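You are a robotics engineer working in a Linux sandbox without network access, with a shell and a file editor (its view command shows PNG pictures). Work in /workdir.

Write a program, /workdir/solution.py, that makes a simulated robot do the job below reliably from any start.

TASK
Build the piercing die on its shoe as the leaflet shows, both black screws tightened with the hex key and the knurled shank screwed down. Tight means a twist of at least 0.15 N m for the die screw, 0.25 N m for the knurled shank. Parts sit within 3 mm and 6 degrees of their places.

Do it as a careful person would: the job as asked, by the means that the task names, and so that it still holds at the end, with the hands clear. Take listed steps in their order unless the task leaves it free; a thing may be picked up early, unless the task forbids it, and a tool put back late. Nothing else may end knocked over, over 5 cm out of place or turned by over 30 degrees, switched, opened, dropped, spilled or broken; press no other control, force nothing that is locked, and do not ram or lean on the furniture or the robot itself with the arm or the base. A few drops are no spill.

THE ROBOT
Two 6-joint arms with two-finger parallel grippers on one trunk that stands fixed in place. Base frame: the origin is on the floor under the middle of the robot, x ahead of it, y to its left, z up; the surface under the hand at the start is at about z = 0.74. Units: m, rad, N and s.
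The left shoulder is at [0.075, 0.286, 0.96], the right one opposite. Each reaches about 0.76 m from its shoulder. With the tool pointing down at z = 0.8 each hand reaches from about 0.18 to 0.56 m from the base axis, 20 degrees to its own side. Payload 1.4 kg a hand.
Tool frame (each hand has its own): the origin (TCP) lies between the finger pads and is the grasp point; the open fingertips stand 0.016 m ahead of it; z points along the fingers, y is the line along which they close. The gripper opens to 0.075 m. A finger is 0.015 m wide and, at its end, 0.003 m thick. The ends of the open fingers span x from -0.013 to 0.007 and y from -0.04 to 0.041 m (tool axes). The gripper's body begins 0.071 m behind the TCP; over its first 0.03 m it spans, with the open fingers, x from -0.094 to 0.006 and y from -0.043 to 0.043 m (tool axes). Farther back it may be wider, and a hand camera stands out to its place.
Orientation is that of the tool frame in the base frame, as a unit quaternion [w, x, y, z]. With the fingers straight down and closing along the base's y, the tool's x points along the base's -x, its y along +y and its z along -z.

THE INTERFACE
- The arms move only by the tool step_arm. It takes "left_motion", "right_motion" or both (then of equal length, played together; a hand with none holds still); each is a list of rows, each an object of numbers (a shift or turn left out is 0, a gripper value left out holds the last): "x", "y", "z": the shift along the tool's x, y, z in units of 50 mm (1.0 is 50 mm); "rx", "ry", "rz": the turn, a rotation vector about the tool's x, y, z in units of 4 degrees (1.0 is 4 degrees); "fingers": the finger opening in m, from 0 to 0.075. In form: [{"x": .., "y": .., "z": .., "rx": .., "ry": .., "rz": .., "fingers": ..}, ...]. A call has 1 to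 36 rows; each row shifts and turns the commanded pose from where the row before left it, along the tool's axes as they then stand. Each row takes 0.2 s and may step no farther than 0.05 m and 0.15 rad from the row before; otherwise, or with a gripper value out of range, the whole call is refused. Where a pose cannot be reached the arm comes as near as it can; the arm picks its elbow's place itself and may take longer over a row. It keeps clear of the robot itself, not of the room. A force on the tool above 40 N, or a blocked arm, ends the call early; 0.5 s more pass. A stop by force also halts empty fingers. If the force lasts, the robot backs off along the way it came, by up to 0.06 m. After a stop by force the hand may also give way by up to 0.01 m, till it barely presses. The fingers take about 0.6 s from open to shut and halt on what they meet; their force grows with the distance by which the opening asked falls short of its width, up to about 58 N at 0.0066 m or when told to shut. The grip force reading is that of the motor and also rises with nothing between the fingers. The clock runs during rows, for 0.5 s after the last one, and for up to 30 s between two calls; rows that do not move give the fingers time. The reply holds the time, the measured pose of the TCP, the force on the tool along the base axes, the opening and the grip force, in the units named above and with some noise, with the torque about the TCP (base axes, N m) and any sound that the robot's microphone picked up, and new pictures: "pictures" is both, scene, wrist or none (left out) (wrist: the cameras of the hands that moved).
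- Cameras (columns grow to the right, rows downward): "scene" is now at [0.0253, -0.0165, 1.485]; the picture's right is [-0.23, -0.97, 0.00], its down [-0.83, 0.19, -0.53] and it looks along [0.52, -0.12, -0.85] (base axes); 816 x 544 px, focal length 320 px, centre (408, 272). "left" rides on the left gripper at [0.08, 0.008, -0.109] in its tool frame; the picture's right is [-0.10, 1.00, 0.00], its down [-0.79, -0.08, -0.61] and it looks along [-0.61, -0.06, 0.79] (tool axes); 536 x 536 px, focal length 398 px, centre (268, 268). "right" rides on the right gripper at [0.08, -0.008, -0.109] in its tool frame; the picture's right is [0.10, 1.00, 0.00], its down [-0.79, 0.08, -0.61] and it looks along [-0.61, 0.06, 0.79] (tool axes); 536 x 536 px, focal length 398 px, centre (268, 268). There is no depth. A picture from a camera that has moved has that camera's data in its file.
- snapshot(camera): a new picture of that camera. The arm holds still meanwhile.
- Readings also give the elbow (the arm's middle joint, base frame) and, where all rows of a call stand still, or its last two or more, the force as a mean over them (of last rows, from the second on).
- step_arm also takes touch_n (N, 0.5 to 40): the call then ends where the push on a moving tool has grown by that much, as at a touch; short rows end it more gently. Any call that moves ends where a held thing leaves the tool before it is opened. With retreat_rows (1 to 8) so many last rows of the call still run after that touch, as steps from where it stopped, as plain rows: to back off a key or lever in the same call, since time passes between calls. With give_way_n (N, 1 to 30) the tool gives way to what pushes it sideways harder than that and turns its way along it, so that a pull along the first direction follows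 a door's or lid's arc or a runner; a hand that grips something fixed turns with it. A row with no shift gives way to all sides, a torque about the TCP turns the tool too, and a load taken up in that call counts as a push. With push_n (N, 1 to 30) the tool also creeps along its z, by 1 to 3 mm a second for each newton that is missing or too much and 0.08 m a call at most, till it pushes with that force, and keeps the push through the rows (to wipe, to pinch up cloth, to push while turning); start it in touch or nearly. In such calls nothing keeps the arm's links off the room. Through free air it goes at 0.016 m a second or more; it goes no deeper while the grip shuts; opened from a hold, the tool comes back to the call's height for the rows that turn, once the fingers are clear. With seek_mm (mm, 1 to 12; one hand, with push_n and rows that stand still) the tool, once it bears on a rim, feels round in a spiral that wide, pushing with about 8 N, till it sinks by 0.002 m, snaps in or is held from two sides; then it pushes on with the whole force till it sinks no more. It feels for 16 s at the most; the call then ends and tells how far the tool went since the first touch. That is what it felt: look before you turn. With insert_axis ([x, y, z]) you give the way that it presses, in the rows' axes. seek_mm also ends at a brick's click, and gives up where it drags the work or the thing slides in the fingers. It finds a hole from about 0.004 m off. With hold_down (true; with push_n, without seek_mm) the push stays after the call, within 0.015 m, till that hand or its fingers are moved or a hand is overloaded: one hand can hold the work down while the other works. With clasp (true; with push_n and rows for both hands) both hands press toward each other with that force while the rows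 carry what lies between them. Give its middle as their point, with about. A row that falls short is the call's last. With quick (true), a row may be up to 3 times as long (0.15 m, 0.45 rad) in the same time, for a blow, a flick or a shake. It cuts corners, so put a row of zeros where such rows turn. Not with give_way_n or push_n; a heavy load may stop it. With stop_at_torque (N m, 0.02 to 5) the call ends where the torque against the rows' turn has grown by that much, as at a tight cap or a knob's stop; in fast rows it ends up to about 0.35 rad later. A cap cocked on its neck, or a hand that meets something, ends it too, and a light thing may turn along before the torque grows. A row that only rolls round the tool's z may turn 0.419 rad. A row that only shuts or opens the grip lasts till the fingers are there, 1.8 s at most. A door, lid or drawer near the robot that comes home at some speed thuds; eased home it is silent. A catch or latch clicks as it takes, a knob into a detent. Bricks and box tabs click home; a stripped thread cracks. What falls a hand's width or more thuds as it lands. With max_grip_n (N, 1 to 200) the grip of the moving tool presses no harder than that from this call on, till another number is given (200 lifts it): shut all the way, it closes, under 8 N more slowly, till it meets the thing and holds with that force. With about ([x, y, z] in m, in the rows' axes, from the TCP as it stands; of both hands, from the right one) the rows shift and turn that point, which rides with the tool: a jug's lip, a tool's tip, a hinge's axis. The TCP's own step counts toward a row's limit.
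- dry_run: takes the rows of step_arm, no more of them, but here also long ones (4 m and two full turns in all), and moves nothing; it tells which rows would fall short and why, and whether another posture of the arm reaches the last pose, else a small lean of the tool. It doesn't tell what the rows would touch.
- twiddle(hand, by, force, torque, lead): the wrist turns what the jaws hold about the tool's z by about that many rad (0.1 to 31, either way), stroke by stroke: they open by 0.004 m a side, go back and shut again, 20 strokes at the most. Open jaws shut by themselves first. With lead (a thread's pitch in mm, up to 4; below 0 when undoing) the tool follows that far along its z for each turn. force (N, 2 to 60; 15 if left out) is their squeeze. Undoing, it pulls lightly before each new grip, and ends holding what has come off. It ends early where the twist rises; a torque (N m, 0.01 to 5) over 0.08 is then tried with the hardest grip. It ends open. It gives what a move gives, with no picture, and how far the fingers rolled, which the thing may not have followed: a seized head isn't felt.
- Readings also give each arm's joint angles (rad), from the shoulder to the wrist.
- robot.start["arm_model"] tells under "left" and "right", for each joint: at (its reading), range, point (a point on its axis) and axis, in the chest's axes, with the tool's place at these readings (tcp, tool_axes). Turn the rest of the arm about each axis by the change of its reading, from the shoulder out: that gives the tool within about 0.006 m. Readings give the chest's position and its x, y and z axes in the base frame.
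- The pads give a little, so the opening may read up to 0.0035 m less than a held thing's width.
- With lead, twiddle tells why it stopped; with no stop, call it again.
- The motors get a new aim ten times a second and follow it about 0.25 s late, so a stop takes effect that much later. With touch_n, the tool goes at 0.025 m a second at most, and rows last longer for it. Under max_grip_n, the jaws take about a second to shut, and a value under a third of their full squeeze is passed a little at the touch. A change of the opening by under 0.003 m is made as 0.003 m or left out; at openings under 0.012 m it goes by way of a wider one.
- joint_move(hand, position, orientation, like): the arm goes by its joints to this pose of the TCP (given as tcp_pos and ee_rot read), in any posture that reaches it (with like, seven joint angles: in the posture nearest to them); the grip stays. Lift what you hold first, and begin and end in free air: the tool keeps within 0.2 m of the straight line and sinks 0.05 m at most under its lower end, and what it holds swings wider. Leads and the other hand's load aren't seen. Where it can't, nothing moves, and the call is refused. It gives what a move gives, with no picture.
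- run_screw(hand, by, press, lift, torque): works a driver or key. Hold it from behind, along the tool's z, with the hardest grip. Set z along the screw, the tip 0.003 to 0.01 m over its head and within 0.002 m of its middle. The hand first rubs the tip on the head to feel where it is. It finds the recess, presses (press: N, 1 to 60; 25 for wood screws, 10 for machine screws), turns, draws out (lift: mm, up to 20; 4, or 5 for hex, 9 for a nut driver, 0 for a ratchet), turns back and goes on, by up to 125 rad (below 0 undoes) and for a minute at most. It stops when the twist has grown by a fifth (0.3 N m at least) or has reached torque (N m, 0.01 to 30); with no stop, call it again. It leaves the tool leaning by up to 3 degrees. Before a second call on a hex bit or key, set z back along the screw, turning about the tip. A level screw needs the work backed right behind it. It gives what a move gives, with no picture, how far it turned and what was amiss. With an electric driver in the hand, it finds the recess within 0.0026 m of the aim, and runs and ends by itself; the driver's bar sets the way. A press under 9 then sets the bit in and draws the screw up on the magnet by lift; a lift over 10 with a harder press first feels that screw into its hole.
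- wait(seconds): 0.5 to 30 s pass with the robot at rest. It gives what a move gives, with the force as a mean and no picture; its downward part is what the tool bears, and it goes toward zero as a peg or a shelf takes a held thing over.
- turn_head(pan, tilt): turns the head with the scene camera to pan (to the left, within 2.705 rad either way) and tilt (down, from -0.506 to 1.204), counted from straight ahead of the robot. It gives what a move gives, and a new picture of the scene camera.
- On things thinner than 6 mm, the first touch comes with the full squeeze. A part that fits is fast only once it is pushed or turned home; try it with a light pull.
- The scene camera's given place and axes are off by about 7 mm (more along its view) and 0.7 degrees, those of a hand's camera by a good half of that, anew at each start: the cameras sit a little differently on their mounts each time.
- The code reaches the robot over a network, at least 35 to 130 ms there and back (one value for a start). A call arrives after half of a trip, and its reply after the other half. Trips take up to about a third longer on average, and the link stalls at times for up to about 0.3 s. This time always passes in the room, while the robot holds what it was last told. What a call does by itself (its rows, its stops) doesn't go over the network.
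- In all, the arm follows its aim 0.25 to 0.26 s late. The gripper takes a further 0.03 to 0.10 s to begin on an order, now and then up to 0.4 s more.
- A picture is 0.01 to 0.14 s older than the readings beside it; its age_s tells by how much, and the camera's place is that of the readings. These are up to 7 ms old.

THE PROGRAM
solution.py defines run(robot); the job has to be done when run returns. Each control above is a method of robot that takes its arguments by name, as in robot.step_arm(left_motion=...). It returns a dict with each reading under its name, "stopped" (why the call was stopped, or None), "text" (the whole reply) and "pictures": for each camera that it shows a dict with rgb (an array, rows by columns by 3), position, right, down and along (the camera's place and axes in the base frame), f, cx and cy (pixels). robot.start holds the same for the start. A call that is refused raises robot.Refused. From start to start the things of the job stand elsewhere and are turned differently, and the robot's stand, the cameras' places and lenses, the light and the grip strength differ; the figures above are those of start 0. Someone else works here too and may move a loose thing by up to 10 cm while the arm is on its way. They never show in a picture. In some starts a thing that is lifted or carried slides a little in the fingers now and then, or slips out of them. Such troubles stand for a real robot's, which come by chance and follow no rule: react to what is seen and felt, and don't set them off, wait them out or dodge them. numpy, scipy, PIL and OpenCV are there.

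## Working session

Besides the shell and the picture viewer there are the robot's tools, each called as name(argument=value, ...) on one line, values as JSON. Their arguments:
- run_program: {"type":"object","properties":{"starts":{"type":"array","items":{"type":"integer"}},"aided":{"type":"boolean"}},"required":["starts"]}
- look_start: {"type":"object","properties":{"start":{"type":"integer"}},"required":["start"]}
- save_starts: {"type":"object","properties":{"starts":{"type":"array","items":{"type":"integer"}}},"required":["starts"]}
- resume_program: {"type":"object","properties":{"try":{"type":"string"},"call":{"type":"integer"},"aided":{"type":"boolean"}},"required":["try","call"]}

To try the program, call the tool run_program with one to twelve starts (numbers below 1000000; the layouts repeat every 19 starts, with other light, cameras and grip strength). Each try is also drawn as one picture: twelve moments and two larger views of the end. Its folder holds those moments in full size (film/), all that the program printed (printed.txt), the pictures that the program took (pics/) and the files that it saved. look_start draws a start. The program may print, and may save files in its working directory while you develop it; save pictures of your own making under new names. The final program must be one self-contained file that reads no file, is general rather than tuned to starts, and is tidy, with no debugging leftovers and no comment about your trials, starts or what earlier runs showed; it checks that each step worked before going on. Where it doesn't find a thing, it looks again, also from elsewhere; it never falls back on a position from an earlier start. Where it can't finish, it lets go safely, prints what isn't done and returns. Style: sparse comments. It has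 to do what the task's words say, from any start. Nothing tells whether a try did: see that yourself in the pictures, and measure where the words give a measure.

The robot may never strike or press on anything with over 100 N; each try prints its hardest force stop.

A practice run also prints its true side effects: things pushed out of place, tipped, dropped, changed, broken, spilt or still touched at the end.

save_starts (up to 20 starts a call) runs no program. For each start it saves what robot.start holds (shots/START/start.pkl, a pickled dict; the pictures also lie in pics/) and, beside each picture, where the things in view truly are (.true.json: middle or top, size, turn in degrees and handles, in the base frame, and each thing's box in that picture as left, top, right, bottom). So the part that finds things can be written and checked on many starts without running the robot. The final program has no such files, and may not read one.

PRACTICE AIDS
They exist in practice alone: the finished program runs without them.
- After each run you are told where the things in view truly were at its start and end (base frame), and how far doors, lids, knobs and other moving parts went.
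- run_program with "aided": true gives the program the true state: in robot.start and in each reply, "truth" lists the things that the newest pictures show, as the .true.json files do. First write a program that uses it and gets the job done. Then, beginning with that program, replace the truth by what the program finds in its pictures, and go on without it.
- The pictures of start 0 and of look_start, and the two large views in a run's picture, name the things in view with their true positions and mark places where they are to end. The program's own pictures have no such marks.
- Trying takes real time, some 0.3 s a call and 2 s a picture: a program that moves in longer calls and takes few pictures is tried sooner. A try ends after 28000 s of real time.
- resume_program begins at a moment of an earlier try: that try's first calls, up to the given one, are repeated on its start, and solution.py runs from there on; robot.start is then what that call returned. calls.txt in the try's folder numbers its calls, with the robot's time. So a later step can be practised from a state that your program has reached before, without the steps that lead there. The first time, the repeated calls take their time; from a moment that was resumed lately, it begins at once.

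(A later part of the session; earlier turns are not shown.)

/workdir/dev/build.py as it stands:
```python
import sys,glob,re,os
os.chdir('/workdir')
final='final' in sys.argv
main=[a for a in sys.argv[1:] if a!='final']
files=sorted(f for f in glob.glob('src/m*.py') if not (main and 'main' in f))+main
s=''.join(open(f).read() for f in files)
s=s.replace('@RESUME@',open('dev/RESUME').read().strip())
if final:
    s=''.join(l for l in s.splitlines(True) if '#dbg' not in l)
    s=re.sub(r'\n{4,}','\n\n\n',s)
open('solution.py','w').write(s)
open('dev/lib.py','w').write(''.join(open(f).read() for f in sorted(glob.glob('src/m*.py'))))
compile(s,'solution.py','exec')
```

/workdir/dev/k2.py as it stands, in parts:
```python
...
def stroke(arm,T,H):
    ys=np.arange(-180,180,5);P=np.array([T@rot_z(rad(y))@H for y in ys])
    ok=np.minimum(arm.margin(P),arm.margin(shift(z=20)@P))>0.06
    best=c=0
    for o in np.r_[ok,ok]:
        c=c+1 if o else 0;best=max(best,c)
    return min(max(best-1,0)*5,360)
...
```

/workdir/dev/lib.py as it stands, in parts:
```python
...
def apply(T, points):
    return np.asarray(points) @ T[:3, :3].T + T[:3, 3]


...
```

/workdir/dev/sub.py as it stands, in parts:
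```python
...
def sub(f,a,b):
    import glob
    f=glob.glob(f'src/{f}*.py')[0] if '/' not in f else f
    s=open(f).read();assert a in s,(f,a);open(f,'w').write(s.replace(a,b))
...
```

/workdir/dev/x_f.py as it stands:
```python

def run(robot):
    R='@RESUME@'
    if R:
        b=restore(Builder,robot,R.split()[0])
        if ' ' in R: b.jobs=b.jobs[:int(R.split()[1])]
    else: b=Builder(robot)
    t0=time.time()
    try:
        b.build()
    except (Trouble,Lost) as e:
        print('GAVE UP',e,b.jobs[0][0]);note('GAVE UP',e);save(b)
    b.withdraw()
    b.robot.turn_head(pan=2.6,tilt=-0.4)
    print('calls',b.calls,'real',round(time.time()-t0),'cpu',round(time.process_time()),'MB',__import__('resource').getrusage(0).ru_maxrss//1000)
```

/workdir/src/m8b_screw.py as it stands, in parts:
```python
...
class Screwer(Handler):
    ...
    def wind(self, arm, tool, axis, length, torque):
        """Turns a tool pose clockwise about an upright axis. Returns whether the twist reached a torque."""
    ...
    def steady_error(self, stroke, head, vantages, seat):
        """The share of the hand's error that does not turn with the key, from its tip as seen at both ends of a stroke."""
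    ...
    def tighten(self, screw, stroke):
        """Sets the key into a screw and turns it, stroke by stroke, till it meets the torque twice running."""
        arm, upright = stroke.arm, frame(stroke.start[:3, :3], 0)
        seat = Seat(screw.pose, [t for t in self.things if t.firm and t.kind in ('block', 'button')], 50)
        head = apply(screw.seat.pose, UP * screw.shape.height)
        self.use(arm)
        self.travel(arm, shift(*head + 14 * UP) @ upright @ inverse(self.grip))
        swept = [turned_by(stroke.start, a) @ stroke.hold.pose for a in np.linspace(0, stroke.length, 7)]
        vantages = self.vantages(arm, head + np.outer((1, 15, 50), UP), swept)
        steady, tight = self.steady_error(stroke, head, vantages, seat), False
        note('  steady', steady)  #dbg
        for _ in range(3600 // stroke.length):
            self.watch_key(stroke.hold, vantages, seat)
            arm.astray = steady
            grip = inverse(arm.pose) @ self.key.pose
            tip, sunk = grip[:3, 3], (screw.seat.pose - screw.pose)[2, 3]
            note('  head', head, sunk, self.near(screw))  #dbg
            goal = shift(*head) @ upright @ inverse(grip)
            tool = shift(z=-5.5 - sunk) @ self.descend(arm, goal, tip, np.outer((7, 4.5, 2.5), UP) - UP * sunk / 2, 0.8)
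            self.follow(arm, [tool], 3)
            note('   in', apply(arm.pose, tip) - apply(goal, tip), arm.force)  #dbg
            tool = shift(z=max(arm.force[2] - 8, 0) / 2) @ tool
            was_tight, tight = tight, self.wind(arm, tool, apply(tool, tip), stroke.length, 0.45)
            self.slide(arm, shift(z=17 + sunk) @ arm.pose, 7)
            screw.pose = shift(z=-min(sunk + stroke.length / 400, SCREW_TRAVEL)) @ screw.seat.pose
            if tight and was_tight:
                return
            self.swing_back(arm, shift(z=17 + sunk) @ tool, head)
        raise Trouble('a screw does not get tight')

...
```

```bash
cd /workdir; PYTHONPATH=dev python - <<'E'
from sub import *
sub('m8b_','till it meets the torque twice running."""','till it has met the torque twice."""')
sub('m8b_','steady, tight = self.steady_error(stroke, head, vantages, seat), False','steady, tight = self.steady_error(stroke, head, vantages, seat), 0')
sub('m8b_','was_tight, tight = tight, self.wind(arm, tool, apply(tool, tip), stroke.length, 0.45)','tight += self.wind(arm, tool, apply(tool, tip), stroke.length, 0.45)')
sub('m8b_','if tight and was_tight:','if tight == 2:')
E
grep -n "tight = arm.torque" src/m8b_screw.py; ls runs/063_start112/*.pkl | tr '\n' ' '; sed -n 1655,1666p runs/063_start112/calls.txt | cut -c1-150; cat src/m7_plan.py
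```

```text
44:        tight = arm.torque[2] > torque
runs/063_start112/log.pkl runs/063_start112/state1223.pkl runs/063_start112/state1276.pkl runs/063_start112/state1308.pkl runs/063_start112/state1311.pkl runs/063_start112/state1348.pkl runs/063_start112/state1383.pkl runs/063_start112/state1433.pkl runs/063_start112/state1523.pkl runs/063_start112/state1564.pkl runs/063_start112/state1600.pkl runs/063_start112/state1662.pkl runs/063_start112/state178.pkl runs/063_start112/state210.pkl runs/063_start112/state245.pkl runs/063_start112/state278.pkl runs/063_start112/state310.pkl runs/063_start112/state348.pkl runs/063_start112/state390.pkl runs/063_start112/state442.pkl runs/063_start112/state458.pkl runs/063_start112/state716.pkl 1655 2131.8 s step_arm
1656 2132.6 s joint_move
1657 2133.3 s step_arm
1658 2133.4 s snapshot
1659 2135.2 s step_arm
1660 2135.9 s joint_move
1661 2136.7 s step_arm
1662 2136.8 s snapshot
1663 2146.8 s step_arm
1664 2150.1 s step_arm
1665 2150.8 s joint_move
1666 2153.6 s turn_head


# ---------------------------------------------------------------- choosing grasps

# Which solids of a part the fingers may take, and how far under their tops.
GRIPPED = {'pin': {0: (7, 10, 14)}, 'button': {1: (3, 5), 0: (7, 10)}, 'screw': {1: (2.5, 4.5), 0: (11, 14)},
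           'pillar': {0: (18, 35, 55)}, 'spring': {0: (10, 18)}, 'bush': {1: (3, 5), 0: (8, 11)},
           'punch': {1: (4, 6), 0: (15,)}, 'shank': {2: (10, 18), 1: (5,)}, 'block': {0: (6, 8)}, 'plate': {0: (8, 10)},
           'key': {0: (25, 40)}}
PINCHES = ((4, 14), (3, 13), (1.5, 11), (0, 8), (-3, 3))
KEY_PINCH, KEY_TURNS = (-7, 0, -1), (0, -6, 6, -12, 12, -17, 17, -22, 22)


def on_pads(points):
    x, z = points[:, 0], points[:, 2]
    return (x < 6) & (z < 15) & (z > -12) & (x > np.interp(-z, -FINGER[:, 0], FINGER[:, 1]) + 1)


class Hold:
    """A way to hold a part: the tool's pose in the part's frame, and the width between the fingers."""

    def __init__(self, pose, pinch, width, cost):
        self.pose, self.pinch, self.width, self.cost = pose, pinch, width, cost

    def askew(self, angle):
        """The tool's pose for a grip in which the jaws swing the part round by an angle."""
        point = apply(self.pose, self.pinch)
        return shift(*point) @ rot_x(angle) @ shift(*-point) @ self.pose


HANDLE_HOLDS = [Hold(shift(z=105) @ pointing(0, rad(tilt)) @ shift(*np.negative(KEY_PINCH)), KEY_PINCH, 18, (tilt / 30) ** 2)
                for tilt in range(-16, 73, 8)]


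@cache
def holds(kind):
    shape, found = SHAPES[kind], HANDLE_HOLDS * (kind == 'key')
    itself = Obstacles([Thing(kind, np.eye(4))])
    finger, hand = hand_cloud(0)
    for index, depths in GRIPPED[kind].items():
        solid = shape.solids[index]
        middle, half = solid.pose[2, 3], solid.half
        ways = [(np.pi / 2, 2 * half[0], 8)] if kind == 'key' else [(0, 2 * half[1], 0), (np.pi / 2, 2 * half[0], 2)][:1 + (kind == 'block')]
        span = np.arange(0.25 - half[2], half[2], 0.5)
        face = np.array(list(product([0] if solid.round else (-6, -3, 0, 3, 6), [0], middle + span)))
        tilts = [t for t in (*range(-160, 161, 8), 52, 60) if solid.round or abs(t) < 65]
        for (turn, width, extra), tilt, depth, (x, z) in product(ways, tilts, depths, PINCHES):
            T = rot_z(turn) @ shift(z=middle + half[2] - depth) @ pointing(0, rad(tilt)) @ shift(-x, 0, -z)
            contact = on_pads(apply(inverse(T), apply(rot_z(turn), face))).mean() * 2 * half[2]
            cloud = np.vstack([finger + (0, width / 2 + 3, 0, 0), hand])
            collar = itself.each(apply(T, finger[:, :3] + (0, width / 2, 0)))[itself.half[:, 0, 0] > half[0]]
            if contact > 4 and (collar > 2.5).all() and (itself.distance(apply(T, cloud[:, :3]), 70) - cloud[:, 3]).min() > 1:
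                found.append(Hold(T, (x, 0, z), width, extra + 14 / min(contact, 20) + max(z - 11, 0) ** 2 / 6))
    if shape.round and shape.height < 66:
        for side, (x, z) in product((-1, 1), PINCHES[:4]):
            T = shift(z=shape.height / 2) @ rot_x(side * np.pi / 2) @ shift(-x, 0, -z)
            found.append(Hold(T, (x, 0, z), shape.height, 4 + z / 4))
    return found


def variants(kind, pose, step):
    """The poses in which a part looks the same."""
    shape = SHAPES[kind]
    if not shape.round:
        turns = KEY_TURNS if kind == 'key' and pose[2, 2] > 0.9 else (0,)
        return [pose @ rot_z(rad(end + turn)) for end, turn in product((0, 180), turns)]
    if pose[2, 2] < -0.9 and kind in REVERSIBLE:
        pose = pose @ shift(z=shape.height) @ rot_x(np.pi)
    if abs(pose[2, 2]) > 0.9:
        return [pose @ rot_z(rad(a)) for a in range(0, 360, step)]
    ends = [pose] + [pose @ shift(z=shape.height) @ rot_x(np.pi)] * (kind in REVERSIBLE)
    return [T @ rot_z(np.arctan2(T[2, 1], T[2, 0]) + rad(a)) for T in ends for a in (*range(0, 360, 15), -7, 7, 173, 187)]


class Seat:
    """A pose for a part: on a flat top, or in or on hosts, which it meets at the height of their mouth."""

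    topples = False  #dbg
    def __init__(self, pose, hosts=(), mouth=None, topples=False):
        self.pose, self.hosts, self.mouth, self.topples = pose, hosts, mouth, topples

    @property
    def depth(self):
        return self.mouth - self.pose[2, 3]

    @property
    def entry(self):
        return np.r_[self.pose[:2, 3], self.mouth]


class Stance:
    """Where a hand stands at a seat, how far it rises from there, how early it lets go and how wide it opens."""
    astray, turn = np.zeros(3), 0.0

    def __init__(self, seat, arm, hold, tool, rise, drop, opening, cost, skew=0.0):
        self.seat, self.arm, self.hold, self.tool, self.skew = seat, arm, hold, tool, skew
        self.part = tool @ inverse(hold.askew(skew))
        self.rise, self.drop, self.opening, self.cost = rise, drop, opening, cost

    @property
    def away(self):
        """The empty hand's way out of the grip: up, or back where the key's handle is over the fingers."""
        overhung = self.hold.width < 7 and self.part[2, 2] > 0.9
        return -45 * unit(self.tool[:3, 2] * (1, 1, 0)) if overhung else self.rise * UP


class Site:
    """The ways in which the hands can come straight down on a part in a seat."""

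    def __init__(self, body, thing, seat, drops=(0,), others=None, skews=(0,), step=15, hold=None):
        self.body, self.seat, self.drops, self.known = body, seat, drops, {}
        pose = seat.pose
        self.holds, parts = [hold] if hold else holds(thing.kind), np.array(variants(thing.kind, pose, step))
        others = others or body.others(thing)
        self.firm = Obstacles([t for t in others if t.firm])
        self.loose = Obstacles([t for t in others if not t.firm])
        self.tools = tools = np.concatenate([parts @ np.array([h.askew(a) if a else h.pose for h in self.holds])[:, None]
                                             for a in skews], 1)
        top = apply(pose, thing.shape.vertices)[:, 2].max()
        self.rises = np.maximum(top + 26 - tools[..., 2, 3], 20 if seat.mouth is None else seat.depth + 12)
        tilt, lean = np.arccos(-tools[..., 2, 2].clip(-1, 1)), abs(tools[..., 2, 1])
        usable = (tilt < 1.45) & (lean < 0.6)
        self.skews = np.repeat(skews, len(parts))
        awkward = 1.35 * tilt ** 2 + 8 * lean + 10 * abs(self.skews)
        if not thing.shape.round:
            awkward += np.tile((4 * parts[:, :3, 0] @ pose[:3, 1]) ** 2, len(skews))
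        ends = np.array([tools[usable]] * 2)
        ends[1, :, 2, 3] += self.rises[usable]
        self.strain = {}
        for arm in body.arms:
            margin = np.zeros(usable.shape)
            margin[usable] = arm.margin(ends).min(0)
            self.strain[arm] = np.where(margin > 0.015, 0.12 / margin.clip(0.01, 0.6) + awkward, np.inf)

    def stance(self, arm, index):
        if (arm, index) not in self.known:
            self.known[arm, index] = self.search(arm, index)
        return self.known[arm, index]

    def search(self, arm, index):
        hold, strain, best = self.holds[index], self.strain[arm][index], None
        for i in np.argsort(strain)[:np.isfinite(strain).sum()]:
            for drop, room in product(self.drops, (7, 3.5, 2)):
                cost = strain[i] + 10 / room ** 2 + drop / 6
                if best and best.cost < cost + 0.1:
                    continue
                opening, rise = min(hold.width + 2 * room, 75), self.rises[index, i]
                cost += self.crowding(arm, self.body.cloud(arm, opening, hold.width), shift(z=drop) @ self.tools[index, i], rise - drop)
                if cost < (best.cost if best else 50):
                    best = Stance(self.seat, arm, hold, self.tools[index, i], rise, drop, opening, cost, self.skews[i])
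        return best

    def crowding(self, arm, cloud, T, rise):
        points, radii = apply(T, cloud[:, :3]), cloud[:, 3]
        if (points[:, 2] - radii).min() < -0.5:
            return np.inf
        firm, loose = min(6, 6 * ((points[:, 2] + 0.5) / (radii + 0.5)).min() - 5.5), 12
        for z in np.linspace(0, rise, 2 + int(rise / 22)):
            firm = min(firm, (self.firm.distance(points + z * UP, 60) - radii).min())
            if firm < -1.5:
                return np.inf
            loose = min(loose, (self.loose.distance(points + z * UP, 65) - radii).min())
            if loose < 0.8:
                return np.inf
        berth = min(self.body.berth(arm, cloud, shift(z=z) @ T) for z in (0, rise))
        if berth < 0:
            return np.inf
        return 1.8 / max(firm, 0.5) + 3 * max(0.5 - firm, 0) + 12 / loose - 1.3 + 0.3 * max(14 - berth, 0)

    def best_cost(self):
        """The cost of the handiest stance."""
        best = transfer(self, self)
        return best[0] / 2 if best else np.inf


def transfer(source, target, bound=40.0):
    """The cheapest pair of stances that carries a part from one site to another, with its cost."""
    arms, best = list(source.strain), None
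    least = np.array([source.strain[arm].min(1) + target.strain[arm].min(1) for arm in arms])
    least += [hold.cost + 0.5 for hold in source.holds]
    for side, index in zip(*np.unravel_index(np.argsort(least, None), least.shape)):
        if least[side, index] > bound:
            break
        if (a := source.stance(arms[side], index)) and (b := target.stance(arms[side], index)):
            if a.hold.cost + a.cost + b.cost < bound:
                bound = a.hold.cost + a.cost + b.cost
                best = (bound, a, b)
    return best


class Planner(Surveyor):
    """Finds a way to bring a part to a site, with a stop between where one grasp cannot do it."""

    def free_places(self, thing, count, keep_out=()):
        """Clear places on the bench, spread out, the handiest first."""
        grid = np.mgrid[180:700:15, -800:800:15, 10:11].reshape(3, -1).T.astype(float)
        size = max(thing.shape.radius, thing.shape.height / 2)
        grid = grid[self.on_bench(grid, 35 + size)]
        obstacles = Obstacles([*self.others(thing), *keep_out])
        room = np.minimum(obstacles.distance(grid, 200), obstacles.distance(grid + 40 * UP, 200)) - size
        reach = np.array([norm(grid[:, :2] - arm.base[:2], axis=1) for arm in self.arms])
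        cost = 900 / np.clip(room, 1, 70) + np.maximum(reach - 400, 0).sum(0) / 12 + np.maximum(300 - reach, 0).sum(0) / 4
        cost[room < 14] = np.inf
        places = []
        while len(places) < count and np.isfinite(cost.min()):
            places.append(grid[cost.argmin(), :2])
            cost[norm(grid[:, :2] - places[-1], axis=1) < 70] = np.inf
        return places

    def rack_seats(self, thing, keep_out=()):
        """The free holes of the rack in which a part can stand."""
        taken, shape = Obstacles([t for t in self.things if not t.firm and t is not self.held] + list(keep_out)), thing.shape
        foot = shape.solids[0]
        for (x, y, z, radius), yaw in product(self.rack.shape.holes, range(0, 1 if shape.round else 180, 30)):
            pose = self.rack.pose @ flat(x, y, rad(yaw), max(6, z - 2 * foot.half[2]))
            if foot.half[0] + 0.2 < radius < foot.half[0] + 2 and taken.distance(apply(pose, shape.skin)).min() > 8:
                yield Seat(pose, [self.rack], z)

    def stops(self, thing, keep_out):
        """Sites where a part can be set down on its way, each with a price for the risk."""
        kind, shape = thing.kind, thing.shape
        others = self.others(thing) + [Thing('die', self.shoe.pose)]
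        for seat in self.rack_seats(thing, keep_out) if kind in ('shank', 'pillar', 'screw', 'key') else ():
            yield Site(self, thing, seat, (0, 4, 8), others), 1
        stands = thing.pose[2, 2] > 0.9 and (0 in RESTS[kind] or kind == 'key')
        on_head = thing.pose[2, 2] < -0.9 and kind not in REVERSIBLE
        for (x, y), tilt in product(self.free_places(thing, 6, keep_out), RESTS[kind]):
            if tilt == 0 or not stands and tilt < 180:
                topples = on_head and tilt > 0  # the hand cannot lean far enough to lay it flat
                for yaw in range(0, 360 if tilt else 45 if shape.round else 180, 45):
                    seat = Seat(flat(x, y, rad(yaw)) @ resting(kind, tilt + 18 * topples), topples=topples)
                    yield Site(self, thing, seat, others=others), 1.5 * (tilt > 0)

    def seat_of(self, thing):
        if thing.seat:
            return Seat(thing.pose, thing.seat.hosts, thing.seat.mouth)
        for holder in (self.rack, self.stand):
            if Obstacles([holder]).distance(thing.pose[None, :3, 3])[0] < -2:
                return Seat(thing.pose, [holder], 25)
        return Seat(thing.pose)

    def source(self, thing, others=None):
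        """The site of a part as it lies. Skewed grips are tried where square ones are awkward."""
        for limit, skew, step in ((7, 0, 15), (12, 1, 10), (0, 3, 6)):
            site = Site(self, thing, self.seat_of(thing), (0,), others, 0.2 * np.arange(-skew, skew + 1), step)
            if site.best_cost() < limit:
                break
        return site

    def in_the_way(self, thing):
        """The loose part, or else the key, that makes a part much harder to take, and the space that the hand needs."""
        cost = self.source(thing).best_cost()
        for fixed, gain in ((self.fixed(), 4), ([t for t in self.things if t.firm], 9)):
            free = self.source(thing, [t for t in fixed if t is not thing])
            if free.best_cost() < cost - gain:
                stance = transfer(free, free)[1]
                cloud, hand = self.cloud(stance.arm, stance.opening), [shift(z=z) @ stance.tool for z in (0, stance.rise)]
                points, radii = np.vstack([apply(T, cloud[:, :3]) for T in hand]), np.tile(cloud[:, 3], 2)
                loose = [t for t in self.others(thing) if t not in fixed]
                blocker = min(loose, key=lambda t: (Obstacles([t]).distance(points, 99) - radii).min())
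                return blocker, [Thing('hand', T) for T in hand]
        return None, ()

    def route(self, thing, target, direct=True, keep_out=()):
        """The cost of the best way and the stances of its first leg."""
        source = self.source(thing)
        best = direct and transfer(source, target) or (90.0, None, None)
        floor = source.best_cost() + target.best_cost() + 5
        for site, risk in self.stops(thing, keep_out) if best[0] > floor else ():
            spent = 3 + risk
            if first := transfer(source, site, min(best[0] - spent - 2.5, 40)):
                second = transfer(site, target, min(best[0] - spent - first[0], 40))
                if (total := spent + first[0] + (second[0] if second else 45)) < best[0]:
                    best = (total, *first[1:])
        return best

    def cut_off(self, thing):
        """Whether the growing die would get between the hands and a part."""
        others, seat = [t for t in self.others(thing) if t.firm], self.seat_of(thing)
        return (Site(self, thing, seat, others=others + [Thing('die', self.shoe.pose)]).best_cost()
                > Site(self, thing, seat, others=others).best_cost() + 2.5)
```

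```bash
cd /workdir; echo '063_start112/state1662.pkl 1' > dev/RESUME; python dev/build.py dev/x_common.py dev/x_f.py; cat dev/x_common.py; tail -12 runs/063_start112/notes.txt | cut -c1-200
```

```text
import sys,types
_m=types.ModuleType('lib');_m.__dict__.update(globals());sys.modules['lib']=_m
for _c in list(globals().values()):
    if isinstance(_c,type) and _c.__module__=='<run_path>': _c.__module__='lib'
KIND={'guide pillar':'pillar','dowel pin':'pin','die button':'button','die spring':'spring','punch':'punch','die screw':'screw','guide bush':'bush','punch plate':'plate','die block':'block','knurled shank':'shank','red hex key':'key','leaflet':'leaflet'}
def finish(b,extra=None):
    st={k:v for k,v in b.robot.start.items() if k!='pictures'}
    st['pictures']={k:{a:c for a,c in v.items() if a!='rgb'} for k,v in b.robot.start['pictures'].items()}
    pickle.dump(dict(start=st,log=LOG,err=[a.error for a in b.arms],things=[(t.kind,t.pose) for t in b.things],sight=[(s[0].name,s[1],s[2],s[3].kind,s[4],s[5]) for s in b.calibration.sightings],tips=[(v.arm.name,p) for v,p in b.calibration.tips],scene=(b.scene.rgb,b.scene.f,b.scene.pose),truth=getattr(b,'alltruth',None),extra=extra,bench=getattr(b,'bench',None)),open('log.pkl','wb'))
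def gather(b,r):
    if not hasattr(b,'alltruth'): b.alltruth={}
    if r.get('truth'): b.truth=r['truth']
    for t in r.get('truth') or []: b.alltruth[(t['name'],tuple(np.round(t['centre'],2)))]=t
def snap(b,arm,tag=''):
    r=b.robot.snapshot(camera=arm.name);gather(b,r);v=View(r['pictures'][arm.name],arm)
    LOG.append(('pic',arm.name,tag,v.rgb,arm.q,arm.slack,arm.width));return v
def shot(b,v,tag,*things,half=110):
    import copy
    b.shots=getattr(b,'shots',0)+1
    if not os.path.exists('shots'): os.mkdir('shots')
    im=np.clip((v.rgb[:,:,::-1]/255.)**.8*255,0,255).astype(np.uint8);s=360/half/2
    c=np.clip(v.project(things[0].middle).astype(int),half,536-half)
    im=cv2.resize(im[c[1]-half:c[1]+half,c[0]-half:c[0]+half],(360,360),interpolation=cv2.INTER_CUBIC)
    for t,col in zip(things,[(0,255,0),(0,255,255),(255,0,255),(255,255,0)]):
        P=edge_points(v,t,t.pose,[o for o in b.things if o is not t and o.kind!=t.kind or norm(o.middle-t.middle)>20])[0]
        for p in v.project(apply(t.pose,P)): cv2.circle(im,tuple(np.round(((p-c+half+.5)*s-.5)*8).astype(int).tolist()),6,col,-1,cv2.LINE_AA,3)
    cv2.putText(im,f'{b.calls} {tag} {things[0].kind}',(3,14),0,.5,(255,255,255),1,cv2.LINE_AA)
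    cv2.imwrite(f'shots/{b.calls:04d}_{b.shots:03d}_{tag}.png',im)
    pickle.dump(dict(view=v,tag=tag,things=things,all=b.things,held=b.held,grip=b.grip,bench=b.bench),open(f'shots/{b.calls:04d}_{b.shots:03d}_{tag}.pkl','wb'))
def save(b,tag=''):
    st={k:v for k,v in b.__dict__.items() if k not in('robot','reply','views','truth')}
    pickle.dump(st,open(f'state{b.calls}.pkl','wb'));note('== state',b.calls,tag)
Stance.skew=0.0
def restore(cls,robot,f):
    b=cls.__new__(cls);b.__dict__.update(pickle.load(open('/workdir/runs/'+f,'rb')));b.robot=robot;b.views=[];b.__dict__.setdefault('holder',None);b.__dict__.setdefault('doubt',1.0);b.clouds={a:hand_cloud(a.side) for a in b.arms}
    for t in b.things: t.shape=SHAPES[t.kind]
    b.home=Seat(b.home.pose,[b.stand],25)
    for a in b.arms: a.__dict__.setdefault("astray",np.zeros(3));a.set_error(a.error)
    return b
def bye(b):
    for a in b.arms: b.park(a)
    b.robot.turn_head(pan=2.6,tilt=-0.4)


def tr(b,*names):
    return [(t['name'][:9],np.array(t['centre'])*1e3-BENCH,t['yaw'],t['tilt']) for t in getattr(b,'truth',[]) if any(n in t['name'] for n in names)]
def watch(b,arm,point,dist=170,tilt=(10,45)):
    obstacles=Obstacles(b.others());cloud=b.cloud(arm,75);best=None
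    for _ in range(400):
        x=b.random.uniform((dist,-60,tilt[0],-10),(dist+120,60,tilt[1],10));T=b.aim(arm,point,*x)
        if arm.margin(T)>.05 and b.gap(cloud,T,obstacles)>15 and not Obstacles(b.others(b.key)).hidden(point[None],(T@arm.eye)[:3,3])[0]:
            c=x[0]+abs(x[1])
            if best is None or c<best[0]: best=(c,T)
    return best[1]
bush plan right 0.91 1.79 tilt 24 [-3.1   0.   34.66] drop 6 [ 611.02 -324.6    13.5 ] to [407.07  58.61  75.  ]
  spot bush q 2.18 1.0 share 0.55 166 [-2. -1.  0.] [0.49 0.11 0.04 0.46]
   miss [-0.08 -0.06 -0.41]
  grip 27.0 30.0 [-0.29 -0.19 -0.23  0.3   0.15  0.11]
  STOP right stopped in row 4 (right hand): the held thing left the tool; the commanded pose is now the measured one [] [6.7 0.2 1.3] 0.0
LOST the bush slipped out of the fingers
  lag right [-3.32 -6.11 -2.73] [1.73 1.25 2.19] None
  lag right [ 3.78 -2.87  1.93] [ 2.32 -0.72  1.59] None
sweep 66 11 6 0
  part bush [ 650.25 -352.79   13.5 ] 180 2.06 2361 7.96
GAVE UP no bush is within reach
== state 1662 
```

resume_program(try="063_start112", call=1662, aided=true)

```text
start 112: the program ran to its end; ended at 2370 s after 154 calls; force stops 0; side effects: none; picture: runs/065_start112/film.png
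truly, at the start (base frame, m): guide pillar middle [0.443, 0.32, 0.801], turned -90.0 degrees; dowel pin middle [0.485, 0.111, 0.757], turned -111.0 degrees; die button middle [0.286, 0.103, 0.752], turned -28.0 degrees; die spring middle [0.463, -0.236, 0.765], turned 155.0 degrees; guide bush middle [0.48, -0.153, 0.753], turned -156.0 degrees; punch middle [0.516, 0.076, 0.764], turned -36.0 degrees; guide pillar middle [0.443, 0.27, 0.801], turned -90.0 degrees; dowel pin middle [0.497, 0.407, 0.757], turned 25.0 degrees; die button middle [0.498, -0.104, 0.752], turned 169.0 degrees; die spring middle [0.352, -0.351, 0.765], turned 60.0 degrees; guide bush middle [0.6, -0.342, 0.753], turned 10.0 degrees; punch middle [0.605, 0.302, 0.764], turned -117.0 degrees; die block middle [0.296, 0.037, 0.748], turned 175.0 degrees; punch plate middle [0.288, -0.123, 0.749], turned -88.0 degrees; die screw middle [0.22, 0.09, 0.745], turned -163.0 degrees; die screw middle [0.336, 0.109, 0.745], turned -66.0 degrees
truly, at the end (base frame, m): guide pillar middle [0.408, 0.048, 0.8], turned -116.0 degrees; dowel pin middle [0.426, 0.013, 0.762], turned 38.0 degrees; die button middle [0.408, -0.022, 0.778], turned -175.0 degrees; die spring middle [0.408, -0.068, 0.79], turned -172.0 degrees; guide bush middle [0.408, -0.068, 0.829], turned 41.0 degrees; punch middle [0.516, 0.076, 0.764], turned -36.0 degrees; guide pillar middle [0.408, -0.068, 0.8], turned -75.0 degrees; dowel pin middle [0.39, -0.033, 0.763], turned 146.0 degrees; die button middle [0.408, 0.003, 0.778], turned 170.0 degrees; die spring middle [0.408, 0.048, 0.79], turned -68.0 degrees; guide bush middle [0.408, 0.048, 0.829], turned -67.0 degrees; die block middle [0.408, -0.009, 0.773], turned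 -90.0 degrees; punch plate middle [0.408, -0.01, 0.824], turned -90.0 degrees; die screw middle [0.39, 0.013, 0.774], turned 158.0 degrees; die screw middle [0.426, -0.033, 0.774], turned -166.0 degrees
calls 1815 real 150 cpu 50 MB 246
```

```bash
cd /workdir; grep -v -E "host|track|lag|miss" runs/065_start112/notes.txt | cut -c1-200; : > dev/RESUME; python dev/build.py final; cp solution.py v/final1.py; wc solution.py; python -m pyflakes solution.py 2>&1 | head -20; sed -n 1,40p solution.py
```

```text
== state 1662 fit a bush
bush plan right 1.47 1.08 tilt -136 [ 6.56  0.   -1.95] drop 0 [ 650.25 -352.79   13.5 ] to [ 339.43 -179.43   18.95]
  spot bush q 2.2 1.0 share 0.71 82 [-2.  -0.5  0. ] [ 1.   -0.49 -0.03  0.11]
    wide 0.66 121 0.66 121
  sight bush 0.66 121 [-1.99  1.25  2.99] -0.29
  grip 22.8 24.0 [ 1.1   0.42  0.92 -0.    0.08  0.13]
  STOP right stopped in row 5 (right hand): the held thing left the tool; the commanded pose is now the measured one [] [-0.3 -0.4 -3.1] 0.0
LOST the bush slipped out of the fingers
  settle 2 [6.9 0.3 0.6] [0.   0.06 0.01]
sweep 62 11 4 0
  part bush [ 647.46 -352.17   13.5 ] 180 1.97 2252 8.0
bush plan right 1.33 1.08 tilt -136 [ 6.56  0.   -1.95] drop 0 [ 647.46 -352.17   13.5 ] to [ 339.43 -179.43   18.95]
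  spot bush q 2.22 1.0 share 0.61 97 [3.  0.5 0. ] [ 0.28  0.15 -0.39  0.26]
    wide 0.69 121 0.72 121
  sight bush 0.72 121 [0.38 1.98 2.58] 0.76
  aside [0. 0. 2. 3.]
  grip 22.6 24.0 [ 0.3  -2.8   1.71  0.01 -0.15 -0.19]
    wide 0.78 88 0.78 88
   down -2.37 -1 [-0.27 -1.92] F [-0.7 -1.3  0.3] 1.0
sweep 83 9 1 1
  part bush [ 330.65 -175.1    14.02] 81 2.09 2222 7.56
bush plan right 0.88 2.57 tilt 48 [-7.17  0.   32.48] drop 6 [ 330.65 -175.1    14.02] to [407.07  58.61  75.  ]
  spot bush q 2.23 1.0 share 0.61 96 [3.  1.5 0. ] [-0.21  0.11 -0.39  0.05]
  grip 26.8 30.0 [ 0.68  0.68  0.32 -0.31 -0.13  0.03]
  vantages 100 [(294, 162, 14)] barred 0
    wide 0.61 49 0.63 49
    wide 0.63 120 0.62 120
    wide 0.61 119 0.6 118
    wide 0.41 136 0.63 118
    wide 0.23 150 0.52 122
   down -0.43 -1 [ 0.   -0.92] F [-0.1  0.8 -0.1] 1.1
    wide 0.55 44 0.55 44
    wide 0.57 28 0.56 27
  inspect bush 0.61 175 [-0.07 -0.3   0.78] 0.18 [0.61, 0.27, 0.28, 0.23, 0.15, 0.13] (array([  0.93, -10.61,   0.5 ]), -67.0, 0)
  2595  16242 132326 solution.py
python3.13: No module named pyflakes
"""Builds the piercing die on its shoe.

Lengths are in mm. The world frame is the base frame with z = 0 on the bench top.
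"""
from collections import Counter
from contextlib import suppress
from functools import cache
from itertools import combinations, compress, product

import cv2
import numpy as np
from scipy.optimize import least_squares, milp
from scipy.spatial.transform import Rotation

cv2.setNumThreads(1)
rad = np.radians
norm = np.linalg.norm
BENCH = np.array([0, 0, 740.0])
UP = np.array([0, 0, 1.0])


class Trouble(Exception):
    """A step did not work out."""


class Lost(Exception):
    """A thing is no longer where it was thought to be."""

    def __init__(self, thing, how):
        super().__init__(f'the {thing.kind} {how}')
        self.thing = thing


# ---------------------------------------------------------------- geometry

def shift(x=0.0, y=0.0, z=0.0):
    return np.array([[1, 0, 0, x], [0, 1, 0, y], [0, 0, 1, z], [0, 0, 0, 1.0]])


def rot_x(a):
```

run_program(starts=[120,121,122,123,124,125,126,127], aided=false)

```text
start 120: the program ran to its end; ended at 3021 s after 2305 calls; force stops 0; side effects: none; picture: runs/066_start120/film.png
truly, at the start (base frame, m): guide pillar middle [0.543, 0.27, 0.801], turned -90.0 degrees; dowel pin middle [0.603, 0.152, 0.757], turned 38.0 degrees; die button middle [0.339, 0.273, 0.752], turned -14.0 degrees; die spring middle [0.474, -0.258, 0.765], turned -132.0 degrees; guide bush middle [0.628, -0.336, 0.753], turned 16.0 degrees; punch middle [0.405, 0.367, 0.764], turned -26.0 degrees; guide pillar middle [0.543, 0.22, 0.801], turned -90.0 degrees; dowel pin middle [0.429, 0.021, 0.757], turned 0.0 degrees; die button middle [0.73, 0.241, 0.752], turned 157.0 degrees; die spring middle [0.609, -0.072, 0.765], turned -179.0 degrees; guide bush middle [0.415, -0.262, 0.753], turned 161.0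 degrees; die block middle [0.629, 0.056, 0.748], turned -148.0 degrees; punch plate middle [0.466, -0.541, 0.749], turned -8.0 degrees; die screw middle [0.334, 0.219, 0.745], turned -16.0 degrees; die screw middle [0.346, 0.116, 0.745], turned 129.0 degrees; knurled shank middle [0.434, 0.142, 0.781], turned -146.0 degrees
truly, at the end (base frame, m): guide pillar middle [0.507, -0.001, 0.8], turned -76.0 degrees; die button middle [0.508, -0.072, 0.778], turned -135.0 degrees; die spring middle [0.509, -0.118, 0.79], turned -117.0 degrees; guide bush middle [0.507, -0.001, 0.83], turned 55.0 degrees; punch middle [0.508, -0.046, 0.819], turned -144.0 degrees; guide pillar middle [0.509, -0.117, 0.8], turned -168.0 degrees; dowel pin middle [0.49, -0.083, 0.762], turned -13.0 degrees; die button middle [0.508, -0.047, 0.778], turned 95.0 degrees; die spring middle [0.508, -0.001, 0.79], turned -148.0 degrees; guide bush middle [0.51, -0.117, 0.83], turned 25.0 degrees; punch middle [0.509, -0.071, 0.819], turned -30.0 degrees; die block middle [0.508, -0.06, 0.773], turned -90.0 degrees; punch plate middle [0.508, -0.059, 0.824], turned 92.0 degrees; die screw middle [0.49, -0.037, 0.774], turned 85.0 degrees; knurled shank middle [0.508, -0.059, 0.859], turned 179.0 degrees
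The die is built.

start 121: the program ran to its end; ended at 3406 s after 2518 calls; force stops 0; side effects: none; picture: runs/066_start121/film.png
truly, at the start (base frame, m): guide pillar middle [0.493, 0.22, 0.801], turned -90.0 degrees; dowel pin middle [0.679, 0.254, 0.757], turned 27.0 degrees; die button middle [0.355, -0.011, 0.752], turned 60.0 degrees; die spring middle [0.543, -0.247, 0.765], turned 82.0 degrees; guide bush middle [0.648, -0.454, 0.753], turned 148.0 degrees; punch middle [0.592, 0.055, 0.764], turned 88.0 degrees; guide pillar middle [0.493, 0.17, 0.801], turned -90.0 degrees; dowel pin middle [0.675, 0.124, 0.757], turned -64.0 degrees; die button middle [0.302, -0.008, 0.752], turned -31.0 degrees; guide bush middle [0.474, -0.432, 0.753], turned 7.0 degrees; punch middle [0.55, -0.174, 0.764], turned 139.0 degrees; die block middle [0.322, -0.142, 0.748], turned -55.0 degrees; punch plate middle [0.342, -0.385, 0.749], turned -119.0 degrees; die screw middle [0.315, 0.245, 0.745], turned -135.0 degrees; die screw middle [0.555, 0.019, 0.745], turned 98.0 degrees; knurled shank middle [0.509, 0.326, 0.759], turned -160.0 degrees
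truly, at the end (base frame, m): guide pillar middle [0.457, -0.052, 0.8], turned -91.0 degrees; die spring middle [0.457, -0.052, 0.79], turned 110.0 degrees; guide bush middle [0.456, -0.052, 0.83], turned -92.0 degrees; guide pillar middle [0.459, -0.168, 0.8], turned -168.0 degrees; die spring middle [0.458, -0.168, 0.79], turned -164.0 degrees; guide bush middle [0.459, -0.168, 0.829], turned 69.0 degrees; die block middle [0.458, -0.11, 0.773], turned 90.0 degrees; punch plate middle [0.458, -0.11, 0.824], turned -88.0 degrees; die screw middle [0.44, -0.087, 0.774], turned 111.0 degrees; knurled shank middle [0.458, -0.11, 0.859], turned 165.0 degrees
The die is built.

start 122: the program ran to its end; ended at 2528 s after 1862 calls; force stops 0; side effects: none; picture: runs/066_start122/film.png
truly, at the start (base frame, m): guide pillar middle [0.493, 0.32, 0.801], turned -90.0 degrees; dowel pin middle [0.578, 0.173, 0.757], turned -164.0 degrees; die button middle [0.311, 0.144, 0.752], turned 121.0 degrees; die spring middle [0.607, -0.239, 0.765], turned 77.0 degrees; guide bush middle [0.518, -0.176, 0.753], turned -167.0 degrees; dowel pin middle [0.329, 0.372, 0.757], turned 111.0 degrees; die button middle [0.54, 0.021, 0.752], turned 141.0 degrees; die spring middle [0.589, -0.068, 0.765], turned 35.0 degrees; guide bush middle [0.616, -0.126, 0.753], turned 105.0 degrees; punch middle [0.446, -0.161, 0.764], turned 142.0 degrees; die block middle [0.35, -0.155, 0.748], turned 166.0 degrees; punch plate middle [0.458, -0.31, 0.749], turned 104.0 degrees; die screw middle [0.285, 0.324, 0.745], turned -95.0 degrees; die screw middle [0.286, 0.267, 0.745], turned 93.0 degrees; knurled shank middle [0.612, 0.056, 0.759], turned -55.0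 degrees; red hex key middle [0.568, -0.39, 0.805], turned -90.0 degrees
truly, at the end (base frame, m): guide pillar middle [0.457, 0.049, 0.8], turned -93.0 degrees; die spring middle [0.459, -0.068, 0.79], turned 95.0 degrees; guide bush middle [0.46, -0.067, 0.829], turned -178.0 degrees; punch middle [0.458, 0.003, 0.819], turned -158.0 degrees; guide pillar middle [0.459, -0.067, 0.8], turned -78.0 degrees; die spring middle [0.457, 0.049, 0.79], turned 11.0 degrees; guide bush middle [0.457, 0.049, 0.829], turned 135.0 degrees; die block middle [0.458, -0.01, 0.773], turned -90.0 degrees; punch plate middle [0.458, -0.009, 0.824], turned -89.0 degrees; die screw middle [0.476, -0.033, 0.774], turned 120.0 degrees; die screw middle [0.44, 0.013, 0.774], turned 140.0 degrees; knurled shank middle [0.458, -0.009, 0.859], turned -134.0 degrees
The die is built.

start 123: the program ran to its end; ended at 2655 s after 1899 calls; force stops 0; side effects: none; picture: runs/066_start123/film.png
truly, at the start (base frame, m): dowel pin middle [0.374, 0.264, 0.757], turned -3.0 degrees; die button middle [0.644, 0.185, 0.752], turned -153.0 degrees; die spring middle [0.403, -0.169, 0.765], turned -81.0 degrees; guide bush middle [0.622, -0.156, 0.753], turned 146.0 degrees; punch middle [0.447, -0.055, 0.764], turned -115.0 degrees; guide pillar middle [0.543, 0.22, 0.801], turned -90.0 degrees; dowel pin middle [0.435, 0.019, 0.757], turned 126.0 degrees; die button middle [0.582, 0.346, 0.752], turned -170.0 degrees; die spring middle [0.568, -0.197, 0.765], turned 87.0 degrees; guide bush middle [0.36, -0.431, 0.753], turned -146.0 degrees; punch middle [0.623, -0.08, 0.764], turned 107.0 degrees; die block middle [0.604, -0.339, 0.748], turned -143.0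 degrees; punch plate middle [0.379, -0.271, 0.749], turned 11.0 degrees; die screw middle [0.557, 0.079, 0.745], turned 174.0 degrees; die screw middle [0.36, 0.341, 0.745], turned -32.0 degrees; knurled shank middle [0.319, -0.039, 0.759], turned 80.0 degrees
truly, at the end (base frame, m): guide pillar middle [0.507, -0.002, 0.8], turned -77.0 degrees; die spring middle [0.509, -0.118, 0.79], turned -63.0 degrees; guide bush middle [0.507, -0.002, 0.829], turned 162.0 degrees; punch middle [0.508, -0.072, 0.819], turned -113.0 degrees; guide pillar middle [0.509, -0.118, 0.8], turned -169.0 degrees; die spring middle [0.508, -0.002, 0.79], turned 116.0 degrees; guide bush middle [0.51, -0.118, 0.83], turned -8.0 degrees; die block middle [0.508, -0.06, 0.773], turned -90.0 degrees; punch plate middle [0.508, -0.06, 0.824], turned 92.0 degrees; knurled shank middle [0.508, -0.06, 0.859], turned -176.0 degrees
The die is built.

start 124: the program ran to its end; ended at 3193 s after 2297 calls; force stops 0; side effects: none; picture: runs/066_start124/film.png
truly, at the start (base frame, m): guide pillar middle [0.543, 0.22, 0.801], turned -90.0 degrees; dowel pin middle [0.587, -0.014, 0.757], turned -38.0 degrees; die button middle [0.43, -0.002, 0.752], turned 84.0 degrees; die spring middle [0.738, -0.426, 0.765], turned 32.0 degrees; guide bush middle [0.374, -0.194, 0.753], turned -37.0 degrees; punch middle [0.368, -0.015, 0.764], turned 57.0 degrees; guide pillar middle [0.543, 0.17, 0.801], turned -90.0 degrees; dowel pin middle [0.521, 0.28, 0.745], turned 91.0 degrees; die button middle [0.407, -0.113, 0.752], turned 1.0 degrees; die spring middle [0.428, -0.058, 0.765], turned 76.0 degrees; guide bush middle [0.627, -0.361, 0.753], turned -163.0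 degrees; punch middle [0.556, 0.062, 0.764], turned 72.0 degrees; die block middle [0.523, -0.292, 0.748], turned -118.0 degrees; punch plate middle [0.395, -0.372, 0.749], turned 59.0 degrees; die screw middle [0.684, 0.147, 0.745], turned -37.0 degrees; knurled shank middle [0.631, 0.066, 0.759], turned 138.0 degrees
truly, at the end (base frame, m): guide pillar middle [0.508, -0.052, 0.8], turned -77.0 degrees; die spring middle [0.508, -0.052, 0.79], turned 106.0 degrees; guide bush middle [0.51, -0.168, 0.83], turned 173.0 degrees; guide pillar middle [0.509, -0.168, 0.8], turned -166.0 degrees; die spring middle [0.509, -0.168, 0.79], turned 92.0 degrees; guide bush middle [0.507, -0.052, 0.829], turned -127.0 degrees; punch middle [0.508, -0.098, 0.819], turned 32.0 degrees; die block middle [0.508, -0.11, 0.773], turned -90.0 degrees; punch plate middle [0.509, -0.11, 0.824], turned -88.0 degrees; knurled shank middle [0.509, -0.11, 0.859], turned -128.0 degrees
The die is built.

start 125: the program ran to its end; ended at 2542 s after 1845 calls; force stops 0; side effects: none; picture: runs/066_start125/film.png
truly, at the start (base frame, m): guide pillar middle [0.493, 0.02, 0.801], turned -90.0 degrees; dowel pin middle [0.47, -0.145, 0.745], turned 91.0 degrees; die button middle [0.592, -0.228, 0.752], turned -157.0 degrees; die spring middle [0.593, -0.31, 0.765], turned -51.0 degrees; guide bush middle [0.563, -0.41, 0.753], turned 141.0 degrees; punch middle [0.268, -0.14, 0.764], turned -49.0 degrees; guide pillar middle [0.493, -0.03, 0.801], turned -90.0 degrees; dowel pin middle [0.273, 0.0, 0.757], turned 141.0 degrees; die button middle [0.393, -0.187, 0.752], turned 148.0 degrees; guide bush middle [0.343, -0.433, 0.753], turned -73.0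 degrees; punch middle [0.297, -0.04, 0.764], turned 120.0 degrees; die block middle [0.564, -0.508, 0.748], turned 109.0 degrees; punch plate middle [0.391, -0.557, 0.749], turned 34.0 degrees; die screw middle [0.33, -0.109, 0.745], turned -119.0 degrees; die screw middle [0.548, -0.164, 0.745], turned 70.0 degrees; knurled shank middle [0.346, -0.362, 0.759], turned -38.0 degrees
truly, at the end (base frame, m): guide pillar middle [0.457, -0.252, 0.8], turned -166.0 degrees; dowel pin middle [0.476, -0.287, 0.762], turned -146.0 degrees; die spring middle [0.457, -0.368, 0.79], turned 81.0 degrees; guide bush middle [0.456, -0.252, 0.829], turned 6.0 degrees; punch middle [0.457, -0.323, 0.819], turned 163.0 degrees; guide pillar middle [0.458, -0.368, 0.8], turned -169.0 degrees; die spring middle [0.457, -0.252, 0.79], turned -87.0 degrees; guide bush middle [0.458, -0.368, 0.829], turned -42.0 degrees; punch middle [0.457, -0.298, 0.819], turned -147.0 degrees; die block middle [0.458, -0.31, 0.773], turned 90.0 degrees; punch plate middle [0.457, -0.31, 0.824], turned -89.0 degrees; die screw middle [0.476, -0.333, 0.774], turned 92.0 degrees; knurled shank middle [0.457, -0.31, 0.859], turned -164.0 degrees
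The die is built.

start 126: the program ran to its end; ended at 4657 s after 3639 calls; force stops 2, the hardest at 50 N; side effects: none; picture: runs/066_start126/film.png
truly, at the start (base frame, m): guide pillar middle [0.543, 0.27, 0.801], turned -90.0 degrees; dowel pin middle [0.369, 0.284, 0.757], turned 172.0 degrees; die button middle [0.412, 0.364, 0.752], turned 144.0 degrees; die spring middle [0.547, -0.357, 0.765], turned 126.0 degrees; guide bush middle [0.677, -0.346, 0.753], turned 128.0 degrees; punch middle [0.627, 0.233, 0.764], turned -68.0 degrees; guide pillar middle [0.543, 0.22, 0.801], turned -90.0 degrees; dowel pin middle [0.614, 0.283, 0.757], turned 108.0 degrees; die button middle [0.371, -0.137, 0.752], turned 150.0 degrees; die spring middle [0.392, -0.313, 0.765], turned -86.0 degrees; guide bush middle [0.699, -0.479, 0.753], turned -1.0 degrees; punch middle [0.352, -0.037, 0.764], turned -54.0 degrees; die block middle [0.453, -0.449, 0.748], turned 5.0 degrees; punch plate middle [0.502, -0.255, 0.749], turned 0.0 degrees; die screw middle [0.336, 0.058, 0.745], turned 155.0 degrees; die screw middle [0.633, 0.038, 0.745], turned -33.0 degrees
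truly, at the end (base frame, m): guide pillar middle [0.507, -0.002, 0.8], turned -133.0 degrees; die spring middle [0.507, -0.002, 0.79], turned 153.0 degrees; guide bush middle [0.51, -0.118, 0.83], turned -140.0 degrees; guide pillar middle [0.509, -0.118, 0.8], turned -180.0 degrees; die spring middle [0.509, -0.118, 0.79], turned -148.0 degrees; guide bush middle [0.506, -0.002, 0.83], turned 57.0 degrees; die block middle [0.508, -0.06, 0.773], turned 90.0 degrees; punch plate middle [0.508, -0.06, 0.824], turned 92.0 degrees; knurled shank middle [0.508, -0.06, 0.859], turned -88.0 degrees
The die is built.

start 127: the program ran to its end; ended at 3778 s after 2703 calls; force stops 0; side effects: none; picture: runs/066_start127/film.png
truly, at the start (base frame, m): guide pillar middle [0.543, 0.37, 0.801], turned -90.0 degrees; dowel pin middle [0.65, 0.235, 0.757], turned 108.0 degrees; die button middle [0.631, 0.059, 0.752], turned -134.0 degrees; die spring middle [0.399, -0.391, 0.765], turned -151.0 degrees; guide bush middle [0.613, -0.055, 0.753], turned -33.0 degrees; punch middle [0.408, 0.469, 0.764], turned 22.0 degrees; guide pillar middle [0.543, 0.32, 0.801], turned -90.0 degrees; dowel pin middle [0.473, 0.463, 0.757], turned -170.0 degrees; die button middle [0.352, 0.273, 0.752], turned -38.0 degrees; die spring middle [0.399, -0.07, 0.765], turned -2.0 degrees; guide bush middle [0.512, -0.21, 0.753], turned -127.0 degrees; punch middle [0.627, 0.446, 0.764], turned -30.0 degrees; die block middle [0.608, -0.148, 0.748], turned -24.0 degrees; punch plate middle [0.406, -0.187, 0.749], turned 58.0 degrees; die screw middle [0.328, 0.063, 0.745], turned -149.0 degrees; die screw middle [0.577, 0.16, 0.745], turned -127.0 degrees
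truly, at the end (base frame, m): guide pillar middle [0.507, 0.099, 0.8], turned -167.0 degrees; die spring middle [0.509, -0.018, 0.79], turned -166.0 degrees; guide bush middle [0.506, 0.099, 0.83], turned -20.0 degrees; guide pillar middle [0.509, -0.018, 0.8], turned -122.0 degrees; die spring middle [0.507, 0.099, 0.79], turned 27.0 degrees; guide bush middle [0.51, -0.017, 0.83], turned -141.0 degrees; punch middle [0.507, 0.054, 0.819], turned -88.0 degrees; die block middle [0.509, 0.04, 0.773], turned 90.0 degrees; punch plate middle [0.508, 0.041, 0.824], turned 92.0 degrees; die screw middle [0.49, 0.063, 0.774], turned 107.0 degrees; knurled shank middle [0.508, 0.041, 0.859], turned -177.0 degrees
The die is built.
```

```bash
cd /workdir; ls runs/066_start120 runs/066_start120/film; df -h . | tail -1; python - <<'E'
from PIL import Image
import glob
print([ (f,Image.open(f).size) for f in sorted(glob.glob('runs/066_start120/film/*.png'))][-4:], Image.open('runs/066_start120/film.png').size)
E
```

```text
runs/066_start120:
calls.txt
film
film.png
pics
printed.txt
solution.py

runs/066_start120/film:
00_0s.png
01_82s.png
02_140s.png
03_294s.png
04_448s.png
05_775s.png
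06_958s.png
07_1314s.png
08_1620s.png
09_2220s.png
10_2591s.png
11_3021s.png
/dev/vda        252G   46G   36G  56% /
[('runs/066_start120/film/08_1620s.png', (640, 400)), ('runs/066_start120/film/09_2220s.png', (640, 400)), ('runs/066_start120/film/10_2591s.png', (640, 400)), ('runs/066_start120/film/11_3021s.png', (640, 400))] (1280, 1000)
```

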